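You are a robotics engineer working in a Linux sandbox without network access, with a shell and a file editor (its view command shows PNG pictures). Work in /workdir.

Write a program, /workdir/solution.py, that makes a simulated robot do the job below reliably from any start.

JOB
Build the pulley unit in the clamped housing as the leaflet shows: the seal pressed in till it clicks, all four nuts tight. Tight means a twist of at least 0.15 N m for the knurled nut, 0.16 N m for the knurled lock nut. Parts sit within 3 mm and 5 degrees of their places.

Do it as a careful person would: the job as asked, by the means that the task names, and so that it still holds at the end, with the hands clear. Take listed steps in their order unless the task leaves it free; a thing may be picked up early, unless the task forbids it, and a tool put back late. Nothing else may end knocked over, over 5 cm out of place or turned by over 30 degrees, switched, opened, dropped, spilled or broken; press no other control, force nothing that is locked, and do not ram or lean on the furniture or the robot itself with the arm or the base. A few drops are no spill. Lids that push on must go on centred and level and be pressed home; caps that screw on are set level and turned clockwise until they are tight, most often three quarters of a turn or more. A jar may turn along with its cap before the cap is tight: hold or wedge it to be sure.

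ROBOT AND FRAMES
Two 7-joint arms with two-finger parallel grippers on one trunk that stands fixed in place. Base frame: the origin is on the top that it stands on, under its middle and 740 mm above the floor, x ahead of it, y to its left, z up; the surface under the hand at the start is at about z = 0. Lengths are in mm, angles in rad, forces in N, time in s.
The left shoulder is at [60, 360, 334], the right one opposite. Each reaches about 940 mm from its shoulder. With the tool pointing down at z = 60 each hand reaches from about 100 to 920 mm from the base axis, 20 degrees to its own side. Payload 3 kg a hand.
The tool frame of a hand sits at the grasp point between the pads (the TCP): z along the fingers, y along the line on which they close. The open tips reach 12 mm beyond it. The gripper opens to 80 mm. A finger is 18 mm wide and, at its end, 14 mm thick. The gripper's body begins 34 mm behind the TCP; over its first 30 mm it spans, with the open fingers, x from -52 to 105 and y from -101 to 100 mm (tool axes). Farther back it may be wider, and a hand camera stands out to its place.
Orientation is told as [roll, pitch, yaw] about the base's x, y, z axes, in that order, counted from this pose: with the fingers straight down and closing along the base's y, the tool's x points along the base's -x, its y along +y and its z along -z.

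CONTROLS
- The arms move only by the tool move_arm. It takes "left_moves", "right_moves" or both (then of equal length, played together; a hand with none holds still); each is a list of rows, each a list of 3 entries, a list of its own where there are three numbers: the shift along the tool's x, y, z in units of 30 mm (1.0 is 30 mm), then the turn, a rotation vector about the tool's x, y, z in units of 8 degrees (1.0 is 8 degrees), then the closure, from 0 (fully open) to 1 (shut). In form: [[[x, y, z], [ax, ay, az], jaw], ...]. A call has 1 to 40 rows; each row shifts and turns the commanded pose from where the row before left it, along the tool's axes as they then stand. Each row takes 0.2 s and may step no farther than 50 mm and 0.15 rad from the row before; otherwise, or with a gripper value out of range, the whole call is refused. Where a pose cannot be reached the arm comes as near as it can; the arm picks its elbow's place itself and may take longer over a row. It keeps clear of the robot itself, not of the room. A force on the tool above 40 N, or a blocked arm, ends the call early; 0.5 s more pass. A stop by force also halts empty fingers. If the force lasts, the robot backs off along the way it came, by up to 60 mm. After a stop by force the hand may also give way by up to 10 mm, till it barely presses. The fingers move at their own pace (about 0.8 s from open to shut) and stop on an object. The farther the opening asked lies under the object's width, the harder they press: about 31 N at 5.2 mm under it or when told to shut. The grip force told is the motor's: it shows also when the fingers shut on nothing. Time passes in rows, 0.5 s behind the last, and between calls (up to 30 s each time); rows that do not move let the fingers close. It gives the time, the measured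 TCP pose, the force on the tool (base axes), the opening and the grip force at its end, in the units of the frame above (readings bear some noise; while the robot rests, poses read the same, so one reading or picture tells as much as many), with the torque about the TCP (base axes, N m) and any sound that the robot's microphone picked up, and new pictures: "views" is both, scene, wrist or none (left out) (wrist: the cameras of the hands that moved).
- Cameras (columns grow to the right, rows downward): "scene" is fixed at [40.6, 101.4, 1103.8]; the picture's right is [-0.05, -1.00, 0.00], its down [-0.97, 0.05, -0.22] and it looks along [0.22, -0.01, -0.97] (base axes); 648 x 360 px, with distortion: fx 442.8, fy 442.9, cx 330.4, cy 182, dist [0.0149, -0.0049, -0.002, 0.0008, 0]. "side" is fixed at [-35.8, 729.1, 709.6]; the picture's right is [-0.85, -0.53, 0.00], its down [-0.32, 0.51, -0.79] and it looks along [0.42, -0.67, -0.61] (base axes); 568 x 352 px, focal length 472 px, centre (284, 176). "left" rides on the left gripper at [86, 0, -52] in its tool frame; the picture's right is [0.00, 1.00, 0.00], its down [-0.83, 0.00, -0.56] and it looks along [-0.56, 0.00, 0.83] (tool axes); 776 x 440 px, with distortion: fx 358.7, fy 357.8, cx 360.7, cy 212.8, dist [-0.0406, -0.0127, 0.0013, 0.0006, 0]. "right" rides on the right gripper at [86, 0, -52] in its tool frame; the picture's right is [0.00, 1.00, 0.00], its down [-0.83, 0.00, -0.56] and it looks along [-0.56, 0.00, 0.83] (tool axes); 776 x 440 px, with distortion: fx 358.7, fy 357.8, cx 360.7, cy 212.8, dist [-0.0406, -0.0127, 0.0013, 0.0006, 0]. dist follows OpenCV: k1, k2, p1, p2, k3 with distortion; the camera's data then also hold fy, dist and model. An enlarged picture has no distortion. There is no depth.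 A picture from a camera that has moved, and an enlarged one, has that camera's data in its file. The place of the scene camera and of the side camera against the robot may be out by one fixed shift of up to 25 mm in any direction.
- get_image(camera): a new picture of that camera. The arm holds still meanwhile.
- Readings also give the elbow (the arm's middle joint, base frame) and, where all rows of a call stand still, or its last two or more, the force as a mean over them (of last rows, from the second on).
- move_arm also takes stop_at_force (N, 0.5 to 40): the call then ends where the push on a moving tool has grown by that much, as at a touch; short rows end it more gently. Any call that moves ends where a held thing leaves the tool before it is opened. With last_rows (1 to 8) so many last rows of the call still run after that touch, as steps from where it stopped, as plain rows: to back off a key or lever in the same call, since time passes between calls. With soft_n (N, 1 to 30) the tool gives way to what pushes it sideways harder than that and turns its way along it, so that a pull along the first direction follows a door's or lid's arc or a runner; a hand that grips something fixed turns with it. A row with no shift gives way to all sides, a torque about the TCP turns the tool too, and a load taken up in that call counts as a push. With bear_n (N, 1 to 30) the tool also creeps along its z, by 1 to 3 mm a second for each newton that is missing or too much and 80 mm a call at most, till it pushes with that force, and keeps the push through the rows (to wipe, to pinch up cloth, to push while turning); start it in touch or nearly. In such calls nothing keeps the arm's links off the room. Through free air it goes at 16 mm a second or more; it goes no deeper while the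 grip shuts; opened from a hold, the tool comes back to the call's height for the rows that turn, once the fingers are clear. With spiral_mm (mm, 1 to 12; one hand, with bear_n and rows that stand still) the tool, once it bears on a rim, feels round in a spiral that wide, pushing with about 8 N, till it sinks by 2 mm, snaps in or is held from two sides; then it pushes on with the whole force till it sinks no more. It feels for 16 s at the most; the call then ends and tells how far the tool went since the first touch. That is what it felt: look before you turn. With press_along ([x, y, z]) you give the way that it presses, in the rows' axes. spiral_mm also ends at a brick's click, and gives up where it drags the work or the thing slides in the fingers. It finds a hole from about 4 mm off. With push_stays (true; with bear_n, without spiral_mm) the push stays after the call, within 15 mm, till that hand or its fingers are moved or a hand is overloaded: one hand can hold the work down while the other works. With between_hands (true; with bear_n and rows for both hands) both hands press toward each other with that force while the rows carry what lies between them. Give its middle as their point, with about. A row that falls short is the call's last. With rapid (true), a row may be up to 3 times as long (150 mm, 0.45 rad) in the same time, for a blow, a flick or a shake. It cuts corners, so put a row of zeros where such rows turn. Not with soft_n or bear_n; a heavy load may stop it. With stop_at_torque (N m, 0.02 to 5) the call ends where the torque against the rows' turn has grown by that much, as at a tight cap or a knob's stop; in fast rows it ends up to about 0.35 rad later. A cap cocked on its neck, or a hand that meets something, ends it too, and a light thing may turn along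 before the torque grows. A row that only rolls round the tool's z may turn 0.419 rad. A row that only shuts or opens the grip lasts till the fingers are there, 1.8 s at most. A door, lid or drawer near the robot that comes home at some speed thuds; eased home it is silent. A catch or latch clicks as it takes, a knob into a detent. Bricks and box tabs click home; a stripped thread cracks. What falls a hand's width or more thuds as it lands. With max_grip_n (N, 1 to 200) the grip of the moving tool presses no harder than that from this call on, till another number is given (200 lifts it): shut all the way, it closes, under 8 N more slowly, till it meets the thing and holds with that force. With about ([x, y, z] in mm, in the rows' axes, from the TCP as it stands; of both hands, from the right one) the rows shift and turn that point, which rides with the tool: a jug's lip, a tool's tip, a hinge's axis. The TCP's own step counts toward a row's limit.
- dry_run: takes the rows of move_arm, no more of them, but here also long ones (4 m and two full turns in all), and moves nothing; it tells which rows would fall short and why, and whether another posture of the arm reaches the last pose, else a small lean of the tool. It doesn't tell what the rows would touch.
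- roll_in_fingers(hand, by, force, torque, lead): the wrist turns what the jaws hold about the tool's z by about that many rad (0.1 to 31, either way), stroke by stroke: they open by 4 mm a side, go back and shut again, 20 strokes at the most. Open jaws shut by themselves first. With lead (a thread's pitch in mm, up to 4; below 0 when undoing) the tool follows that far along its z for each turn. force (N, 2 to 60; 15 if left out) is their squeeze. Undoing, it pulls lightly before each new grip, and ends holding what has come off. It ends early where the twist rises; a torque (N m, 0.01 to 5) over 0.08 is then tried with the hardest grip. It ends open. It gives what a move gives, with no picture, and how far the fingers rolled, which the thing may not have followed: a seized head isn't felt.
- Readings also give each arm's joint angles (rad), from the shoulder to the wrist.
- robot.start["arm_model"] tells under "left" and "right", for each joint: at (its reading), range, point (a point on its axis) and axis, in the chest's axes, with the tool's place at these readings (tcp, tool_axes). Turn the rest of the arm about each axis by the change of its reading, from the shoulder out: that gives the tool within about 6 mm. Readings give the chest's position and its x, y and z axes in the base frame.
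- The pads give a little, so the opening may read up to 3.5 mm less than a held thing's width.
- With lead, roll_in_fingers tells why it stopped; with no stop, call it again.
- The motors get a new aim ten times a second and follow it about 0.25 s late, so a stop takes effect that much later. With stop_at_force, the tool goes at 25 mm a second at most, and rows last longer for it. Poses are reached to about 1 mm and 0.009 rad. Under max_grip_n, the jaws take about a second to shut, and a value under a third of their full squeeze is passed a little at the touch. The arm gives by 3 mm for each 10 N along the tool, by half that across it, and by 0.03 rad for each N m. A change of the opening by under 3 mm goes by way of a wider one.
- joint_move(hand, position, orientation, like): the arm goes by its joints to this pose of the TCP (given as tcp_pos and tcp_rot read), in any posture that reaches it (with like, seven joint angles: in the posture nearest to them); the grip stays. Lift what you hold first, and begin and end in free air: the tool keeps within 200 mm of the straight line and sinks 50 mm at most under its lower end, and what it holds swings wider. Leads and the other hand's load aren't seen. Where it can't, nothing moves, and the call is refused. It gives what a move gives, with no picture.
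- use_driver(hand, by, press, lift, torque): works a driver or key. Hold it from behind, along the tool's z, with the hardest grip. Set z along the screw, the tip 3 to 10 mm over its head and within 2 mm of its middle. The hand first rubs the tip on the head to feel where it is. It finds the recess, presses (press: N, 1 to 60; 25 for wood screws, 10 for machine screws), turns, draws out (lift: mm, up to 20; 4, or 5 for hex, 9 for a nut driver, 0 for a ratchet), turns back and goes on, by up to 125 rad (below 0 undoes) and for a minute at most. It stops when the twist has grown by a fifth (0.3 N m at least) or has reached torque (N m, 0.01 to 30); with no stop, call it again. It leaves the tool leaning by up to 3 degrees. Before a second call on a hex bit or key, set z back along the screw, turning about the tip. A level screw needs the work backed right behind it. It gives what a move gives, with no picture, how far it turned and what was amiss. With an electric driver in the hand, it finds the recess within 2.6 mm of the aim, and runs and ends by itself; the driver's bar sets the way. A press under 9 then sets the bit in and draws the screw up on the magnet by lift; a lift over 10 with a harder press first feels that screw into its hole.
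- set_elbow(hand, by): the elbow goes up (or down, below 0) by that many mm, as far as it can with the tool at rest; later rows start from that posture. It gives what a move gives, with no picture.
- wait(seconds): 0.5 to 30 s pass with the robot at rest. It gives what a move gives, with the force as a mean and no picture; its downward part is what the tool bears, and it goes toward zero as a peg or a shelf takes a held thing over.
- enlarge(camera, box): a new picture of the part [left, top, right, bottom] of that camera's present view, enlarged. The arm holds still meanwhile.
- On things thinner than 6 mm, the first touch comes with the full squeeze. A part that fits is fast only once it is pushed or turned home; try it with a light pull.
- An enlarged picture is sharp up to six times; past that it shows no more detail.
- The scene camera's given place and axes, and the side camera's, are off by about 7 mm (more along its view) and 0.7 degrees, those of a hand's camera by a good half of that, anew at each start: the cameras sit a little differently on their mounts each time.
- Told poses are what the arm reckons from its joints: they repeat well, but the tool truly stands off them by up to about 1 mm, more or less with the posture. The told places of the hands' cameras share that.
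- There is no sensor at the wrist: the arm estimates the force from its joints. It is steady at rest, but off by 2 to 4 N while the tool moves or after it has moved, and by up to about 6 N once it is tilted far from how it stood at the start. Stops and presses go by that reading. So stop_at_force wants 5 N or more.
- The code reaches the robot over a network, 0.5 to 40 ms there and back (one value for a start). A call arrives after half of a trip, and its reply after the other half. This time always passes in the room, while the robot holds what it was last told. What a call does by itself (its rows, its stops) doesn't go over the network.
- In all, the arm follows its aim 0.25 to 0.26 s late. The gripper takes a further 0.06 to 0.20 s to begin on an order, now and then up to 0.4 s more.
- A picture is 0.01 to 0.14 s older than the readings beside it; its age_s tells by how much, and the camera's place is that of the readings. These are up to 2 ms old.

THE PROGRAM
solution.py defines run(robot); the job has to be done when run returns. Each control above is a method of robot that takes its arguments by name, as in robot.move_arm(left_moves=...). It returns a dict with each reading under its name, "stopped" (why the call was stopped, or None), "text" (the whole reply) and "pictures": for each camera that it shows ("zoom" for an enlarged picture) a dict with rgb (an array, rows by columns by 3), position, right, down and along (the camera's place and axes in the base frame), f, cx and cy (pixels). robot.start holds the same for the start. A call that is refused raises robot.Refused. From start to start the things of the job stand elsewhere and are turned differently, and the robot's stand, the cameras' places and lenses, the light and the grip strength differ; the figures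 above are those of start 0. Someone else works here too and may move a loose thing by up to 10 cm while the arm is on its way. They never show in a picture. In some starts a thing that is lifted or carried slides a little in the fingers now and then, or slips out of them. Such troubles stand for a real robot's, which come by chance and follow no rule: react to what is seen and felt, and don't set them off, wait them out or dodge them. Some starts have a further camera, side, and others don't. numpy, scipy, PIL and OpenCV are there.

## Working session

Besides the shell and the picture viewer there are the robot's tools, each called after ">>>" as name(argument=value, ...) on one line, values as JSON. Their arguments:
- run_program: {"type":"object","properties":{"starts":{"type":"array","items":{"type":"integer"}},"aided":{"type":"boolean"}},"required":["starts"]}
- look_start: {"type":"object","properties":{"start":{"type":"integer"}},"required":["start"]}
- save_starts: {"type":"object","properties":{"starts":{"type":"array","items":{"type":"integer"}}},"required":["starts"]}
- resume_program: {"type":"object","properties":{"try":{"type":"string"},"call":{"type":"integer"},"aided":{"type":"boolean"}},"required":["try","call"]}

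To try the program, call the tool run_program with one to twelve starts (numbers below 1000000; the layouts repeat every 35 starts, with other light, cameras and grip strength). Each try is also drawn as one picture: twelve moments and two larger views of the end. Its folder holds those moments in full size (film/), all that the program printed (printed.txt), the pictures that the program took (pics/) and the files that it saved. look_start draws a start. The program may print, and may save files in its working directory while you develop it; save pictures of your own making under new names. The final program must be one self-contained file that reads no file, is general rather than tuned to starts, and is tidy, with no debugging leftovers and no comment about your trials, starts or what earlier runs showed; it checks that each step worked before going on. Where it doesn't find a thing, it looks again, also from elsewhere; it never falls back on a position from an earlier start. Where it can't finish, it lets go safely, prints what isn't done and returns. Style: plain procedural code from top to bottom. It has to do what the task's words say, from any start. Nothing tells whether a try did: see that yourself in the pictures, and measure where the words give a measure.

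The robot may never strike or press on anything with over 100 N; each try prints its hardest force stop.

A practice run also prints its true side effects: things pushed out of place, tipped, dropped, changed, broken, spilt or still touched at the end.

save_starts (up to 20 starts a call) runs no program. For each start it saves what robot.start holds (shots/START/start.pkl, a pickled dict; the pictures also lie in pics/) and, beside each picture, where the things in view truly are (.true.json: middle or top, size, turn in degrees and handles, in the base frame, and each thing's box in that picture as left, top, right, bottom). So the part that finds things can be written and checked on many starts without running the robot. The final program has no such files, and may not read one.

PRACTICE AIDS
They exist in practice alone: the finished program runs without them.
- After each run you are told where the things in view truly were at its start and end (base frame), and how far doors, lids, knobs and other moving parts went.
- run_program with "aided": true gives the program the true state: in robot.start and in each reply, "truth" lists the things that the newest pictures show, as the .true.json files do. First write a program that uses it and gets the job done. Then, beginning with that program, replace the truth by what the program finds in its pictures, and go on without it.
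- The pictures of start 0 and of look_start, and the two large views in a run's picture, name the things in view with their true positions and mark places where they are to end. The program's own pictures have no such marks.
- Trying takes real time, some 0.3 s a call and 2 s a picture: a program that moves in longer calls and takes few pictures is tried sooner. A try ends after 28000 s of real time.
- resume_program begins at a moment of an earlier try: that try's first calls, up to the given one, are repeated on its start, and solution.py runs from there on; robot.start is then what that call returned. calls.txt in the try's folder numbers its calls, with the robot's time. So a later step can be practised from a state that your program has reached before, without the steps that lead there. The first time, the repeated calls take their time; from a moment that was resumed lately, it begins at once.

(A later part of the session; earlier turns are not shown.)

View /workdir/tmp/m0.png

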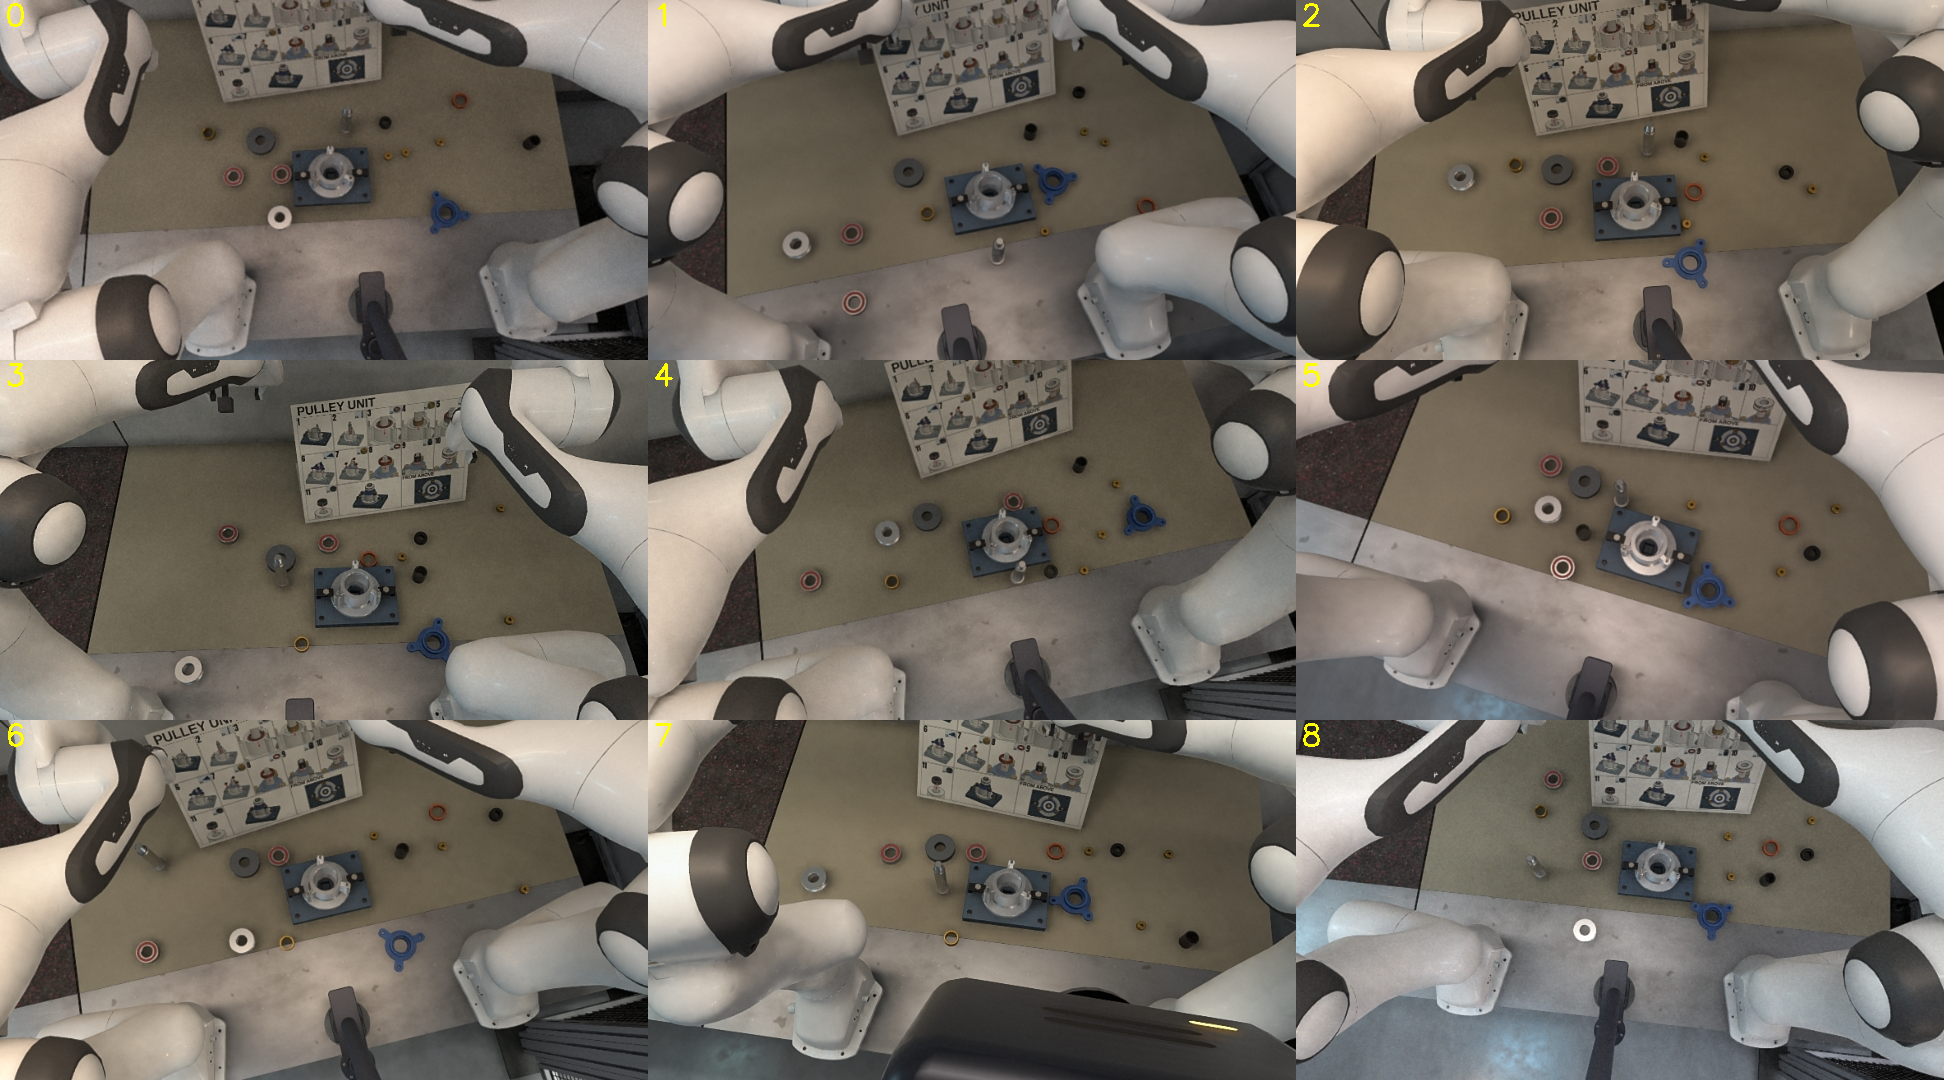

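```bash
cd /workdir; python3 -c "
import json,glob
from collections import defaultdict
D=defaultdict(list)
for s in range(36):
    th={}
    for f in glob.glob(f'shots/{s}/pics/*.true.json'):
        for t in json.load(open(f))['things']:
            th[(t['name'],tuple(t['centre']))]=t
    print(s,' '.join(f\"{k[0].split()[-1][:5] if 'lock' not in k[0] else 'lock'}({k[1][0]:.0f},{k[1][1]:.0f})\" for k in sorted(th)))
    for k,t in th.items(): D[k[0]].append(t)
import numpy as np
for k,v in D.items():
    c=np.array([t['centre'] for t in v]); print(k,len(v),c.min(0),c.max(0),{tuple(t['size']) for t in v},{t['tilt'] for t in v},{tuple(t['foot_top_z']) for t in v})
"
cat > solution.py <<'E'
import numpy as np, cv2
def run(robot):
    for k,v in robot.start.items():
        if k=='truth': print(v)
    r=robot.enlarge(camera='scene',box=[290,30,390,100])
    print(r['text']); print({a:(b if a!='rgb' else b.shape) for a,b in r['pictures']['zoom'].items()})
    robot.enlarge(camera='scene',box=[370,30,470,100])
    robot.enlarge(camera='scene',box=[290,85,390,165])
    robot.enlarge(camera='scene',box=[370,85,480,165])
    robot.enlarge(camera='scene',box=[300,190,410,275])
E
```

```text
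0 beari(328,198) beari(329,318) pulle(218,205) sleev(376,-437) cover(199,-194) space(447,383) lock(453,-74) nut(363,-73) nut(370,-118) nut(393,-210) leafl(651,146) shaft(441,30) holde(420,249) seal(505,-275)
1 beari(139,207) beari(294,197) pulle(292,320) sleev(465,-262) cover(338,-277) space(308,23) lock(560,-417) nut(212,-233) nut(407,-439) nut(446,-397) leafl(644,-139) shaft(171,-111) holde(420,49) seal(224,-482)
2 beari(253,214) beari(370,81) pulle(365,419) sleev(424,-96) cover(121,-90) space(388,295) lock(328,-331) nut(220,-87) nut(282,-383) nut(379,-147) leafl(583,50) shaft(402,-14) holde(370,199) seal(295,-113)
3 beari(458,-68) beari(493,181) pulle(158,244) sleev(361,-281) cover(210,-297) space(206,0) lock(464,-299) nut(246,-474) nut(415,-247) nut(545,-514) leafl(642,-208) shaft(357,42) holde(420,49) seal(411,-165)
4 beari(319,449) beari(412,-69) pulle(399,252) sleev(472,-257) cover(317,-368) space(276,260) lock(220,-115) nut(206,-193) nut(284,-262) nut(406,-336) leafl(649,-51) shaft(222,-32) holde(420,149) seal(333,-148)
5 beari(226,136) beari(434,233) pulle(338,206) sleev(309,116) cover(264,-183) space(296,297) lock(406,-360) nut(349,-308) nut(437,-88) nut(516,-388) leafl(640,-3) shaft(401,59) holde(420,149) seal(453,-300)
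6 beari(261,409) beari(418,66) pulle(235,192) sleev(359,-224) cover(149,-155) space(206,92) lock(399,-477) nut(201,-484) nut(351,-326) nut(416,-171) leafl(600,49) shaft(459,348) holde(420,149) seal(439,-340)
7 beari(389,314) beari(417,110) pulle(297,478) sleev(263,-386) cover(321,-140) space(198,137) lock(473,-226) nut(287,-285) nut(461,-158) nut(478,-348) leafl(635,64) shaft(312,175) holde(420,199) seal(450,-79)
8 beari(325,94) beari(536,224) pulle(143,90) sleev(321,-357) cover(218,-214) space(444,246) lock(402,-460) nut(322,-266) nut(429,-252) nut(496,-468) leafl(583,-91) shaft(280,221) holde(420,99) seal(410,-366)
9 beari(143,-30) beari(286,200) pulle(278,373) sleev(458,-433) cover(310,-455) space(331,50) lock(426,-348) nut(272,-228) nut(341,-227) nut(466,-7) leafl(632,-145) shaft(472,312) holde(420,99) seal(410,-195)
10 beari(294,168) beari(599,222) pulle(212,265) sleev(461,-346) cover(379,-265) space(128,109) cylin(405,839) lock(180,-84) nut(464,-231) nut(465,-55) nut(554,-439) leafl(639,-100) shaft(510,354) holde(420,149) seal(362,-392)
11 beari(266,128) beari(404,234) pulle(165,32) sleev(192,-413) cover(203,-276) space(284,262) lock(297,-414) nut(120,-82) nut(366,-345) nut(425,-389) leafl(581,-71) shaft(182,293) holde(370,99) seal(381,10)
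12 beari(161,16) beari(469,394) pulle(340,361) sleev(458,-221) cover(350,-166) space(411,82) lock(459,-338) nut(178,-183) nut(221,-391) nut(483,-21) leafl(625,38) shaft(413,287) holde(300,199) seal(431,-44)
13 beari(291,-5) beari(526,128) pulle(275,90) sleev(376,-357) cover(476,-597) space(394,341) lock(297,-238) nut(105,-198) nut(184,-441) nut(190,-259) leafl(636,-214) shaft(448,-62) holde(420,49) seal(480,-201)
14 beari(182,122) beari(458,47) pulle(423,361) sleev(467,-261) cover(321,-192) cylin(320,839) space(292,379) cylin(405,839) lock(564,-213) nut(200,-239) nut(301,-446) nut(440,-210) leafl(633,56) shaft(403,260) holde(420,149) seal(383,-424)
15 beari(433,92) beari(463,333) pulle(170,176) sleev(335,-46) cover(83,-131) space(321,266) lock(389,-171) nut(235,-392) nut(247,-105) nut(338,-271) leafl(629,50) shaft(161,73) holde(420,249) seal(324,-120)
16 beari(241,127) beari(432,-74) pulle(399,290) sleev(401,-199) cover(215,-237) space(490,65) lock(348,-280) nut(285,-438) nut(494,-446) nut(501,-65) leafl(655,-99) shaft(268,45) holde(420,99) seal(496,-334)
17 beari(222,289) beari(389,323) pulle(82,124) sleev(102,-127) cover(449,-64) space(320,209) lock(386,-456) nut(232,-407) nut(359,-283) nut(468,-186) leafl(649,-87) shaft(482,309) holde(420,149) seal(278,-170)
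18 beari(152,27) beari(318,85) pulle(182,232) sleev(217,-522) cover(175,-237) space(426,341) lock(356,-335) nut(363,-489) nut(404,-23) nut(500,-325) leafl(634,-126) shaft(380,266) seal(417,-161)
19 beari(339,281) beari(416,-14) pulle(524,288) sleev(265,-387) cover(400,-436) space(207,-112) lock(577,-372) nut(156,-222) nut(359,-199) nut(407,-76) leafl(622,-24) shaft(215,270) holde(420,149) seal(427,-159)
20 beari(204,308) beari(283,180) pulle(293,275) sleev(349,-366) cover(187,-49) space(371,263) lock(394,-304) nut(332,-183) nut(445,-315) nut(528,-355) leafl(615,-27) shaft(425,-90) holde(420,149) seal(464,43)
21 beari(225,125) beari(426,306) pulle(289,393) sleev(225,-307) cover(401,-235) space(458,-17) lock(357,-493) nut(286,-386) nut(304,-152) nut(376,-346) leafl(646,-35) shaft(533,244) holde(420,149) seal(253,-221)
22 beari(77,222) beari(291,304) pulle(285,148) sleev(371,-201) cover(271,-176) space(358,108) lock(362,-278) nut(158,-57) nut(183,-409) nut(282,-441) leafl(581,60) shaft(352,41) holde(370,199) seal(398,-22)
23 beari(279,150) beari(392,359) pulle(183,221) sleev(475,-140) cover(229,-200) space(454,11) lock(456,-254) nut(385,-205) nut(475,-435) nut(579,-255) leafl(629,5) shaft(427,-63) holde(420,149) seal(534,-344)
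24 beari(121,-77) beari(417,-100) pulle(161,213) sleev(325,-295) cover(574,-486) space(308,22) lock(247,-362) nut(273,-458) nut(368,-494) nut(432,-486) leafl(581,-159) shaft(407,184) holde(420,49) seal(444,-420)
25 beari(233,311) beari(328,433) pulle(477,453) sleev(455,-219) cover(136,-108) space(251,205) lock(361,-264) nut(205,30) nut(438,-15) nut(446,-70) leafl(615,183) shaft(457,369) holde(420,249) seal(410,133)
26 beari(296,123) beari(452,300) pulle(248,345) sleev(461,-132) cover(265,-300) space(206,192) cylin(405,789) lock(499,-494) nut(245,-539) nut(377,-253) nut(442,-184) leafl(614,-55) shaft(447,186) holde(420,99) seal(366,-451)
27 beari(219,121) beari(386,391) pulle(539,368) sleev(192,-104) cover(363,-147) space(424,70) lock(520,-274) nut(171,-11) nut(249,-246) nut(405,-21) leafl(626,50) shaft(476,230) holde(420,249) seal(424,173)
28 beari(181,35) beari(498,282) pulle(259,284) sleev(156,-184) cover(336,-197) space(423,277) lock(235,-198) nut(273,-444) nut(316,-357) nut(367,-367) leafl(604,-131) shaft(295,181) seal(443,-241)
29 beari(264,162) beari(435,-28) pulle(518,366) sleev(422,-196) cover(257,-198) space(458,72) lock(473,-127) nut(229,69) nut(313,-301) nut(489,-309) leafl(619,-28) shaft(225,249) holde(420,149) seal(485,-385)
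30 beari(337,336) beari(427,293) pulle(180,189) sleev(232,93) cover(186,-168) space(456,-38) lock(340,-446) nut(356,-165) nut(442,-132) nut(446,-196) leafl(619,-2) shaft(120,-10) holde(420,149) seal(246,-310)
31 beari(113,-36) beari(422,295) pulle(180,98) sleev(456,-496) cover(318,-417) space(226,199) lock(133,-154) nut(262,-620) nut(346,-275) nut(401,-101) leafl(630,-113) shaft(532,187) holde(420,49) seal(278,1)
32 beari(282,224) beari(440,321) pulle(241,380) sleev(460,-396) cover(136,-135) space(455,-62) lock(322,-412) nut(274,-328) nut(339,-214) nut(383,-233) leafl(602,-30) shaft(182,176) holde(420,149) seal(341,104)
33 beari(167,39) beari(413,-153) pulle(365,258) sleev(276,-337) cover(165,-146) space(417,348) lock(342,-292) nut(346,-368) nut(399,-5) nut(478,-446) leafl(583,-5) shaft(322,128) holde(420,149) seal(418,-346)
34 beari(429,-56) beari(436,185) pulle(116,134) sleev(312,-252) cover(228,-374) space(464,-158) lock(414,-485) nut(351,-448) nut(395,-309) nut(446,-285) leafl(629,-168) shaft(378,-238) holde(420,49) seal(127,-132)
35 beari(328,198) beari(329,318) pulle(218,205) sleev(376,-437) cover(199,-194) space(447,383) lock(453,-74) nut(363,-73) nut(370,-118) nut(393,-210) leafl(651,146) shaft(441,30) holde(420,249) seal(505,-275)
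shaft 36 [ 120. -238.   14.] [533. 369.  73.] {(32.0, 32.0, 146.0)} {0, 92} {(-10.0, 39.0), (0.0, 146.0)}
ball bearing 72 [  77. -153.    8.] [599. 449.   8.] {(52.0, 52.0, 15.0)} {0} {(0.0, 15.0)}
brass spacer 36 [ 128. -158.    8.] [490. 383.   8.] {(33.0, 33.0, 16.0)} {0} {(0.0, 16.0)}
blue cover 36 [  83. -597.   12.] [574. -49.  12.] {(107.0, 96.0, 24.0)} {0} {(0.0, 24.0)}
black sleeve 36 [ 102. -522.   18.] [475. 116.  18.] {(31.0, 31.0, 36.0)} {0} {(0.0, 36.0)}
belt pulley 36 [82. 32. 10.] [539. 478.  10.] {(58.0, 58.0, 20.0)} {0} {(0.0, 20.0)}
knurled nut 108 [ 105. -620.    6.] [579.  69.   6.] {(20.0, 20.0, 12.0)} {0} {(0.0, 12.0)}
shaft seal 36 [ 127. -482.    5.] [534. 173.   5.] {(42.0, 42.0, 10.0)} {0} {(0.0, 10.0)}
knurled lock nut 36 [ 133. -494.    7.] [577. -74.   7.] {(32.0, 32.0, 14.0)} {0} {(0.0, 14.0)}
leaflet 36 [ 581. -214.  133.] [655. 183. 133.] {(420.0, 193.0, 265.0)} {0} {(0.0, 265.0)}
shaft holder 34 [300.  49.   8.] [420. 249.   8.] {(72.0, 72.0, 16.0)} {0} {(0.0, 16.0)}
copper cylinder 3 [405. 789.  38.] [405. 839.  38.] {(25.0, 25.0, 75.0)} {0} {(0.0, 75.0)}
brass cylinder 1 [320. 839.  33.] [320. 839.  33.] {(32.0, 32.0, 65.0)} {0} {(0.0, 65.0)}
```

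>>> run_program(starts=[3], aided=true)

```text
start 3: the program ran to its end; ended at 0 s after 5 calls; force stops 0; side effects: none; picture: runs/003_start3/film.png
truly, at the start (base frame, mm): shaft middle [357.0, 42.0, 73.0], turned -38.0 degrees; ball bearing middle [458.0, -68.0, 8.0], turned -43.0 degrees; ball bearing middle [493.0, 181.0, 8.0], turned -158.0 degrees; brass spacer middle [206.0, 0.0, 8.0], turned -11.0 degrees; blue cover middle [210.0, -297.0, 12.0], turned -111.0 degrees; black sleeve middle [361.0, -281.0, 18.0], turned 138.0 degrees; belt pulley middle [158.0, 244.0, 10.0], turned -90.0 degrees; knurled nut middle [415.0, -247.0, 6.0], turned 93.0 degrees; knurled nut middle [246.0, -474.0, 6.0], turned -71.0 degrees; knurled nut middle [545.0, -514.0, 6.0], turned 1.0 degrees; shaft seal middle [411.0, -165.0, 5.0], turned 144.0 degrees; knurled lock nut middle [464.0, -299.0, 7.0], turned 124.0 degrees; shaft holder middle [420.0, 49.0, 8.0], turned -90.0 degrees; leaflet middle [642.0, -208.0, 133.0], turned -83.0 degrees
truly, at the end (base frame, mm): shaft middle [357.0, 42.0, 73.0], turned -38.0 degrees; ball bearing middle [458.0, -68.0, 8.0], turned -43.0 degrees; ball bearing middle [493.0, 181.0, 8.0], turned -158.0 degrees; brass spacer middle [206.0, 0.0, 8.0], turned -11.0 degrees; blue cover middle [210.0, -297.0, 12.0], turned -111.0 degrees; black sleeve middle [361.0, -281.0, 18.0], turned 138.0 degrees; belt pulley middle [158.0, 244.0, 10.0], turned -90.0 degrees; knurled nut middle [415.0, -247.0, 6.0], turned 93.0 degrees; knurled nut middle [246.0, -474.0, 6.0], turned -71.0 degrees; knurled nut middle [545.0, -514.0, 6.0], turned 1.0 degrees; shaft seal middle [411.0, -165.0, 5.0], turned 144.0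 degrees; knurled lock nut middle [464.0, -299.0, 7.0], turned 124.0 degrees; shaft holder middle [420.0, 49.0, 8.0], turned -90.0 degrees; leaflet middle [642.0, -208.0, 133.0], turned -83.0 degrees
[{'name': 'shaft', 'centre': [357.0, 42.0, 73.0], 'size': [32.0, 32.0, 146.0], 'yaw': -38.0, 'tilt': 0, 'foot_top_z': [0.0, 146.0]}, {'name': 'ball bearing', 'centre': [458.0, -68.0, 8.0], 'size': [52.0, 52.0, 15.0], 'yaw': -43.0, 'tilt': 0, 'foot_top_z': [0.0, 15.0]}, {'name': 'ball bearing', 'centre': [493.0, 181.0, 8.0], 'size': [52.0, 52.0, 15.0], 'yaw': -158.0, 'tilt': 0, 'foot_top_z': [0.0, 15.0]}, {'name': 'brass spacer', 'centre': [206.0, 0.0, 8.0], 'size': [33.0, 33.0, 16.0], 'yaw': -11.0, 'tilt': 0, 'foot_top_z': [0.0, 16.0]}, {'name': 'blue cover', 'centre': [210.0, -297.0, 12.0], 'size': [107.0, 96.0, 24.0], 'yaw': -111.0, 'tilt': 0, 'foot_top_z': [0.0, 24.0]}, {'name': 'black sleeve', 'centre': [361.0, -281.0, 18.0], 'size': [31.0, 31.0, 36.0], 'yaw': 138.0, 'tilt': 0, 'foot_top_z': [0.0, 36.0]}, {'name': 'belt pulley', 'centre': [158.0, 244.0, 10.0], 'size': [58.0, 58.0, 20.0], 'yaw': -90.0, 'tilt': 0, 'foot_top_z': [0.0, 20.0]}, {'name': 'knurled nut', 'centre': [415.0, -247.0, 6.0], 'size': [20.0, 20.0, 12.0], 'yaw': 93.0, 'tilt': 0, 'foot_top_z': [0.0, 12.0]}, {'name': 'knurled nut', 'centre': [246.0, -474.0, 6.0], 'size': [20.0, 20.0, 12.0], 'yaw': -71.0, 'tilt': 0, 'foot_top_z': [0.0, 12.0]}, {'name': 'knurled nut', 'centre': [545.0, -514.0, 6.0], 'size': [20.0, 20.0, 12.0], 'yaw': 1.0, 'tilt': 0, 'foot_top_z': [0.0, 12.0]}, {'name': 'shaft seal', 'centre': [411.0, -165.0, 5.0], 'size': [42.0, 42.0, 10.0], 'yaw': 144.0, 'tilt': 0, 'foot_top_z': [0.0, 10.0]}, {'name': 'knurled lock nut', 'centre': [464.0, -299.0, 7.0], 'size': [32.0, 32.0, 14.0], 'yaw': 124.0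, 'tilt': 0, 'foot_top_z': [0.0, 14.0]}, {'name': 'shaft holder', 'centre': [420.0, 49.0, 8.0], 'size': [72.0, 72.0, 16.0], 'yaw': -90.0, 'tilt': 0, 'foot_top_z': [0.0, 16.0]}, {'name': 'leaflet', 'centre': [642.0, -208.0, 133.0], 'size': [420.0, 193.0, 265.0], 'yaw': -83.0, 'tilt': 0, 'foot_top_z': [0.0, 265.0]}]
5.16 times; it has an f, cx and cy of its own
{'position': array([ -92.7,  -48.5, 1064. ]), 'right': array([-0.0385, -0.9993,  0.    ]), 'down': array([-0.8844,  0.0341, -0.4655]), 'along': array([ 0.4651, -0.0179, -0.8851]), 'f': 2467.9, 'cx': 274.7, 'cy': 781.4, 'age_s': 0.077, 'rgb': (359, 648, 3)}
```

```bash
cd /workdir; ls -R runs/003_start3; cat runs/003_start3/calls.txt; python3 -c "
import cv2,glob,numpy as np
fs=sorted(glob.glob('runs/003_start3/pics/*zoom*.png'));print(fs)
ims=[cv2.resize(cv2.imread(f),(972,540),interpolation=cv2.INTER_CUBIC) for f in fs]
cv2.imwrite('tmp/a.png',np.vstack([np.hstack(ims[:2]),np.hstack(ims[2:4])]))
cv2.imwrite('tmp/b.png',ims[4])
"
```

```text
runs/003_start3:
calls.txt
film
film.png
pics
printed.txt
solution.py

runs/003_start3/film:
00_0s.png
01_0s.png
02_0s.png
03_0s.png
04_0s.png
05_0s.png
06_0s.png
07_0s.png
08_0s.png
09_0s.png
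10_0s.png
11_0s.png

runs/003_start3/pics:
000_left.json
000_left.png
000_right.json
000_right.png
000_scene.json
000_scene.png
000_side.json
000_side.png
001_zoom.json
001_zoom.png
002_zoom.json
002_zoom.png
003_zoom.json
003_zoom.png
004_zoom.json
004_zoom.png
005_zoom.json
005_zoom.png
1 0.1 s enlarge
2 0.1 s enlarge
3 0.1 s enlarge
4 0.2 s enlarge
5 0.2 s enlarge
['runs/003_start3/pics/001_zoom.png', 'runs/003_start3/pics/002_zoom.png', 'runs/003_start3/pics/003_zoom.png', 'runs/003_start3/pics/004_zoom.png', 'runs/003_start3/pics/005_zoom.png']
```

View /workdir/tmp/a.png

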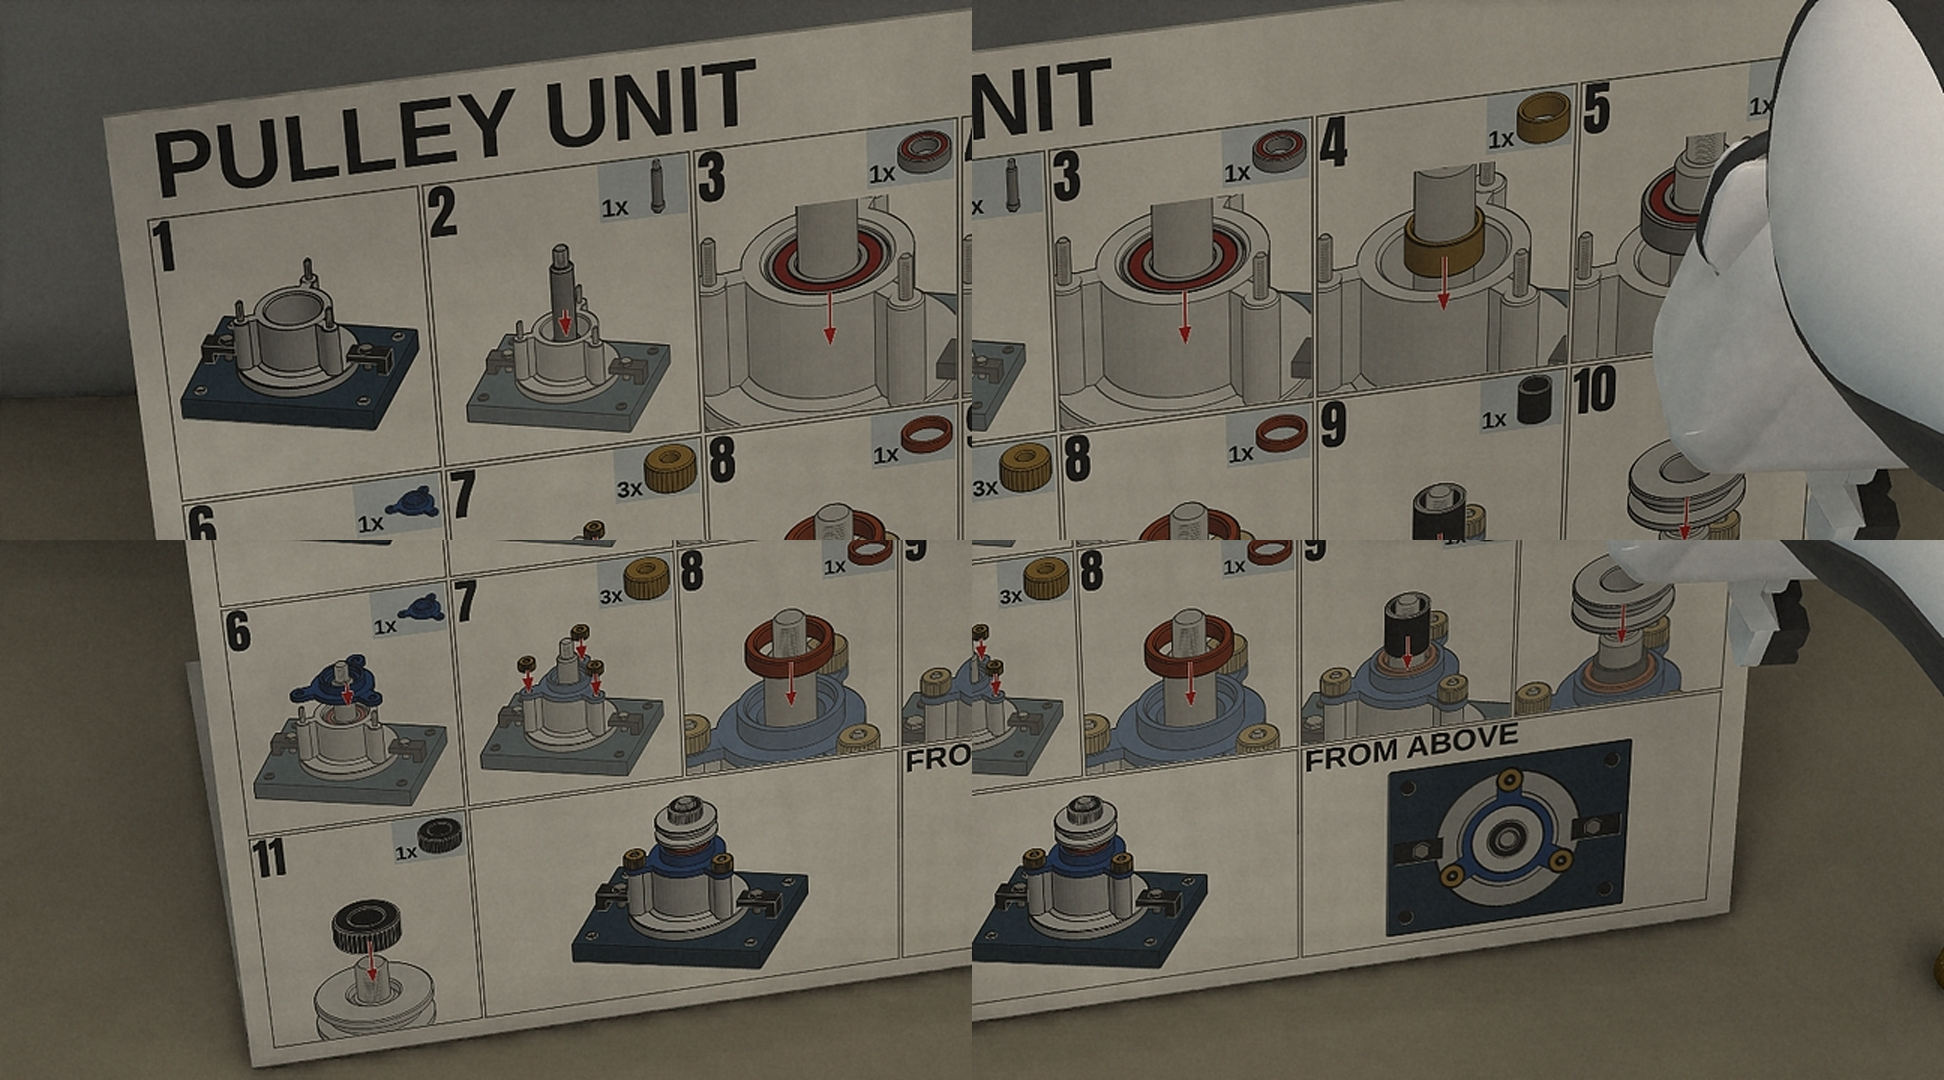

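View /workdir/tmp/b.png

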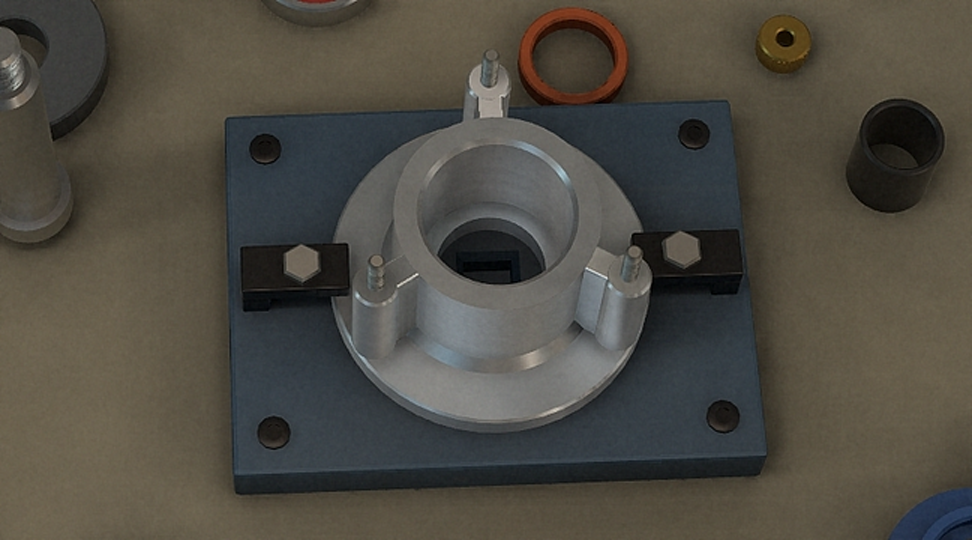

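View /workdir/runs/003_start3/film.png

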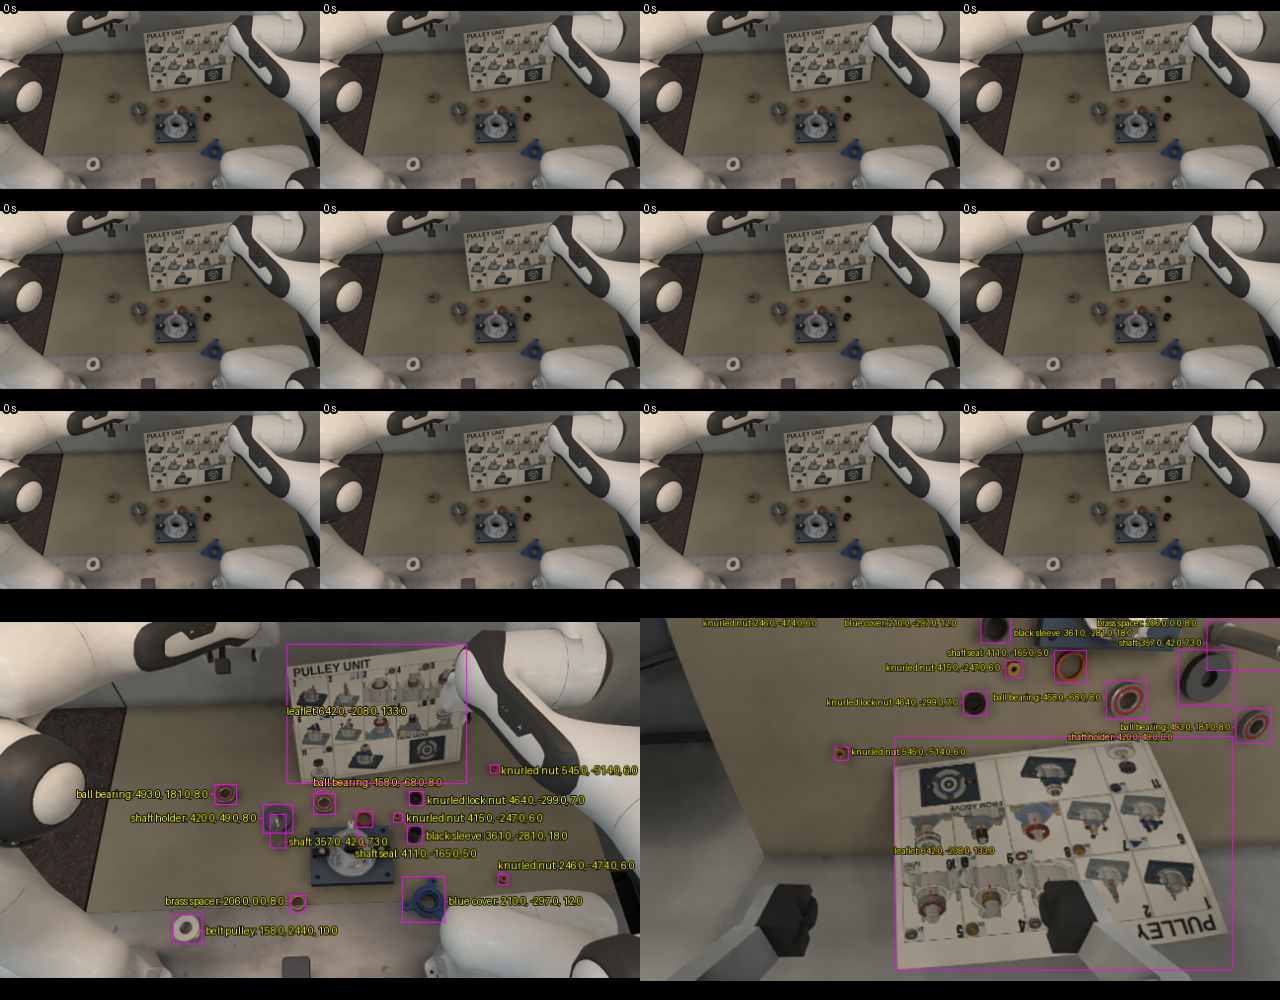

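```bash
cd /workdir; python3 -c "
import json,glob
for s in range(40):
    th={}
    for f in glob.glob(f'shots/{s}/pics/*.true.json'):
        for t in json.load(open(f))['things']:
            th[(t['name'],tuple(t['centre']))]=t
    for k,t in th.items():
        if k[0]=='shaft': print(s,t)
"
```

```text
0 {'name': 'shaft', 'centre': [441.0, 30.0, 73.0], 'size': [32.0, 32.0, 146.0], 'yaw': -3.0, 'tilt': 0, 'foot_top_z': [0.0, 146.0], 'box': [-105, 66, -18, 149]}
1 {'name': 'shaft', 'centre': [171.0, -111.0, 73.0], 'size': [32.0, 32.0, 146.0], 'yaw': 173.0, 'tilt': 0, 'foot_top_z': [0.0, 146.0]}
2 {'name': 'shaft', 'centre': [402.0, -14.0, 73.0], 'size': [32.0, 32.0, 146.0], 'yaw': -168.0, 'tilt': 0, 'foot_top_z': [0.0, 146.0], 'box': [-87, 6, 21, 107]}
3 {'name': 'shaft', 'centre': [357.0, 42.0, 73.0], 'size': [32.0, 32.0, 146.0], 'yaw': -38.0, 'tilt': 0, 'foot_top_z': [0.0, 146.0]}
4 {'name': 'shaft', 'centre': [222.0, -32.0, 73.0], 'size': [32.0, 32.0, 146.0], 'yaw': 136.0, 'tilt': 0, 'foot_top_z': [0.0, 146.0]}
5 {'name': 'shaft', 'centre': [401.0, 59.0, 73.0], 'size': [32.0, 32.0, 146.0], 'yaw': 175.0, 'tilt': 0, 'foot_top_z': [0.0, 146.0], 'box': [-49, -117, 66, 45]}
6 {'name': 'shaft', 'centre': [459.0, 348.0, 73.0], 'size': [32.0, 32.0, 146.0], 'yaw': 72.0, 'tilt': 0, 'foot_top_z': [0.0, 146.0], 'box': [400, 31, 460, 100]}
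7 {'name': 'shaft', 'centre': [312.0, 175.0, 73.0], 'size': [32.0, 32.0, 146.0], 'yaw': -41.0, 'tilt': 0, 'foot_top_z': [0.0, 146.0], 'box': [-57, -105, 67, -4]}
8 {'name': 'shaft', 'centre': [280.0, 221.0, 73.0], 'size': [32.0, 32.0, 146.0], 'yaw': -74.0, 'tilt': 0, 'foot_top_z': [0.0, 146.0], 'box': [287, -170, 340, -104]}
9 {'name': 'shaft', 'centre': [472.0, 312.0, 73.0], 'size': [32.0, 32.0, 146.0], 'yaw': -150.0, 'tilt': 0, 'foot_top_z': [0.0, 146.0], 'box': [190, 72, 266, 150]}
10 {'name': 'shaft', 'centre': [510.0, 354.0, 73.0], 'size': [32.0, 32.0, 146.0], 'yaw': -165.0, 'tilt': 0, 'foot_top_z': [0.0, 146.0], 'box': [136, 92, 233, 185]}
11 {'name': 'shaft', 'centre': [182.0, 293.0, 73.0], 'size': [32.0, 32.0, 146.0], 'yaw': 30.0, 'tilt': 0, 'foot_top_z': [0.0, 146.0]}
12 {'name': 'shaft', 'centre': [413.0, 287.0, 14.0], 'size': [32.0, 32.0, 146.0], 'yaw': -36.0, 'tilt': 92, 'foot_top_z': [-10.0, 39.0], 'box': [133, -40, 292, 71]}
13 {'name': 'shaft', 'centre': [448.0, -62.0, 73.0], 'size': [32.0, 32.0, 146.0], 'yaw': -78.0, 'tilt': 0, 'foot_top_z': [0.0, 146.0], 'box': [-57, -68, 72, 9]}
14 {'name': 'shaft', 'centre': [403.0, 260.0, 73.0], 'size': [32.0, 32.0, 146.0], 'yaw': 116.0, 'tilt': 0, 'foot_top_z': [0.0, 146.0], 'box': [-56, 41, 103, 125]}
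15 {'name': 'shaft', 'centre': [161.0, 73.0, 73.0], 'size': [32.0, 32.0, 146.0], 'yaw': 121.0, 'tilt': 0, 'foot_top_z': [0.0, 146.0]}
16 {'name': 'shaft', 'centre': [268.0, 45.0, 73.0], 'size': [32.0, 32.0, 146.0], 'yaw': -141.0, 'tilt': 0, 'foot_top_z': [0.0, 146.0]}
17 {'name': 'shaft', 'centre': [482.0, 309.0, 73.0], 'size': [32.0, 32.0, 146.0], 'yaw': -156.0, 'tilt': 0, 'foot_top_z': [0.0, 146.0], 'box': [403, 79, 450, 151]}
18 {'name': 'shaft', 'centre': [380.0, 266.0, 73.0], 'size': [32.0, 32.0, 146.0], 'yaw': -66.0, 'tilt': 0, 'foot_top_z': [0.0, 146.0], 'box': [280, -169, 335, -90]}
19 {'name': 'shaft', 'centre': [215.0, 270.0, 73.0], 'size': [32.0, 32.0, 146.0], 'yaw': 131.0, 'tilt': 0, 'foot_top_z': [0.0, 146.0]}
20 {'name': 'shaft', 'centre': [425.0, -90.0, 73.0], 'size': [32.0, 32.0, 146.0], 'yaw': -167.0, 'tilt': 0, 'foot_top_z': [0.0, 146.0], 'box': [-25, -48, 9, 81]}
21 {'name': 'shaft', 'centre': [533.0, 244.0, 73.0], 'size': [32.0, 32.0, 146.0], 'yaw': 124.0, 'tilt': 0, 'foot_top_z': [0.0, 146.0], 'box': [184, 80, 260, 158]}
22 {'name': 'shaft', 'centre': [352.0, 41.0, 73.0], 'size': [32.0, 32.0, 146.0], 'yaw': -179.0, 'tilt': 0, 'foot_top_z': [0.0, 146.0]}
23 {'name': 'shaft', 'centre': [427.0, -63.0, 73.0], 'size': [32.0, 32.0, 146.0], 'yaw': 170.0, 'tilt': 0, 'foot_top_z': [0.0, 146.0], 'box': [-27, -61, 108, 3]}
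24 {'name': 'shaft', 'centre': [407.0, 184.0, 73.0], 'size': [32.0, 32.0, 146.0], 'yaw': 100.0, 'tilt': 0, 'foot_top_z': [0.0, 146.0], 'box': [439, -98, 524, -38]}
25 {'name': 'shaft', 'centre': [457.0, 369.0, 73.0], 'size': [32.0, 32.0, 146.0], 'yaw': 130.0, 'tilt': 0, 'foot_top_z': [0.0, 146.0], 'box': [243, 90, 294, 156]}
26 {'name': 'shaft', 'centre': [447.0, 186.0, 73.0], 'size': [32.0, 32.0, 146.0], 'yaw': 50.0, 'tilt': 0, 'foot_top_z': [0.0, 146.0], 'box': [-48, 30, 103, 106]}
27 {'name': 'shaft', 'centre': [476.0, 230.0, 73.0], 'size': [32.0, 32.0, 146.0], 'yaw': -179.0, 'tilt': 0, 'foot_top_z': [0.0, 146.0], 'box': [227, 27, 291, 90]}
28 {'name': 'shaft', 'centre': [295.0, 181.0, 73.0], 'size': [32.0, 32.0, 146.0], 'yaw': -179.0, 'tilt': 0, 'foot_top_z': [0.0, 146.0]}
29 {'name': 'shaft', 'centre': [225.0, 249.0, 73.0], 'size': [32.0, 32.0, 146.0], 'yaw': -148.0, 'tilt': 0, 'foot_top_z': [0.0, 146.0]}
30 {'name': 'shaft', 'centre': [120.0, -10.0, 73.0], 'size': [32.0, 32.0, 146.0], 'yaw': -63.0, 'tilt': 0, 'foot_top_z': [0.0, 146.0]}
31 {'name': 'shaft', 'centre': [532.0, 187.0, 73.0], 'size': [32.0, 32.0, 146.0], 'yaw': 6.0, 'tilt': 0, 'foot_top_z': [0.0, 146.0], 'box': [197, 100, 257, 168]}
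32 {'name': 'shaft', 'centre': [182.0, 176.0, 73.0], 'size': [32.0, 32.0, 146.0], 'yaw': 21.0, 'tilt': 0, 'foot_top_z': [0.0, 146.0]}
33 {'name': 'shaft', 'centre': [322.0, 128.0, 73.0], 'size': [32.0, 32.0, 146.0], 'yaw': -120.0, 'tilt': 0, 'foot_top_z': [0.0, 146.0]}
34 {'name': 'shaft', 'centre': [378.0, -238.0, 73.0], 'size': [32.0, 32.0, 146.0], 'yaw': 179.0, 'tilt': 0, 'foot_top_z': [0.0, 146.0], 'box': [-27, -126, 49, -52]}
35 {'name': 'shaft', 'centre': [441.0, 30.0, 73.0], 'size': [32.0, 32.0, 146.0], 'yaw': -3.0, 'tilt': 0, 'foot_top_z': [0.0, 146.0], 'box': [-64, 17, -30, 113]}
36 {'name': 'shaft', 'centre': [171.0, -111.0, 73.0], 'size': [32.0, 32.0, 146.0], 'yaw': 173.0, 'tilt': 0, 'foot_top_z': [0.0, 146.0]}
37 {'name': 'shaft', 'centre': [402.0, -14.0, 73.0], 'size': [32.0, 32.0, 146.0], 'yaw': -168.0, 'tilt': 0, 'foot_top_z': [0.0, 146.0], 'box': [-50, -24, -14, 81]}
38 {'name': 'shaft', 'centre': [357.0, 42.0, 73.0], 'size': [32.0, 32.0, 146.0], 'yaw': -38.0, 'tilt': 0, 'foot_top_z': [0.0, 146.0]}
39 {'name': 'shaft', 'centre': [222.0, -32.0, 73.0], 'size': [32.0, 32.0, 146.0], 'yaw': 136.0, 'tilt': 0, 'foot_top_z': [0.0, 146.0]}
```

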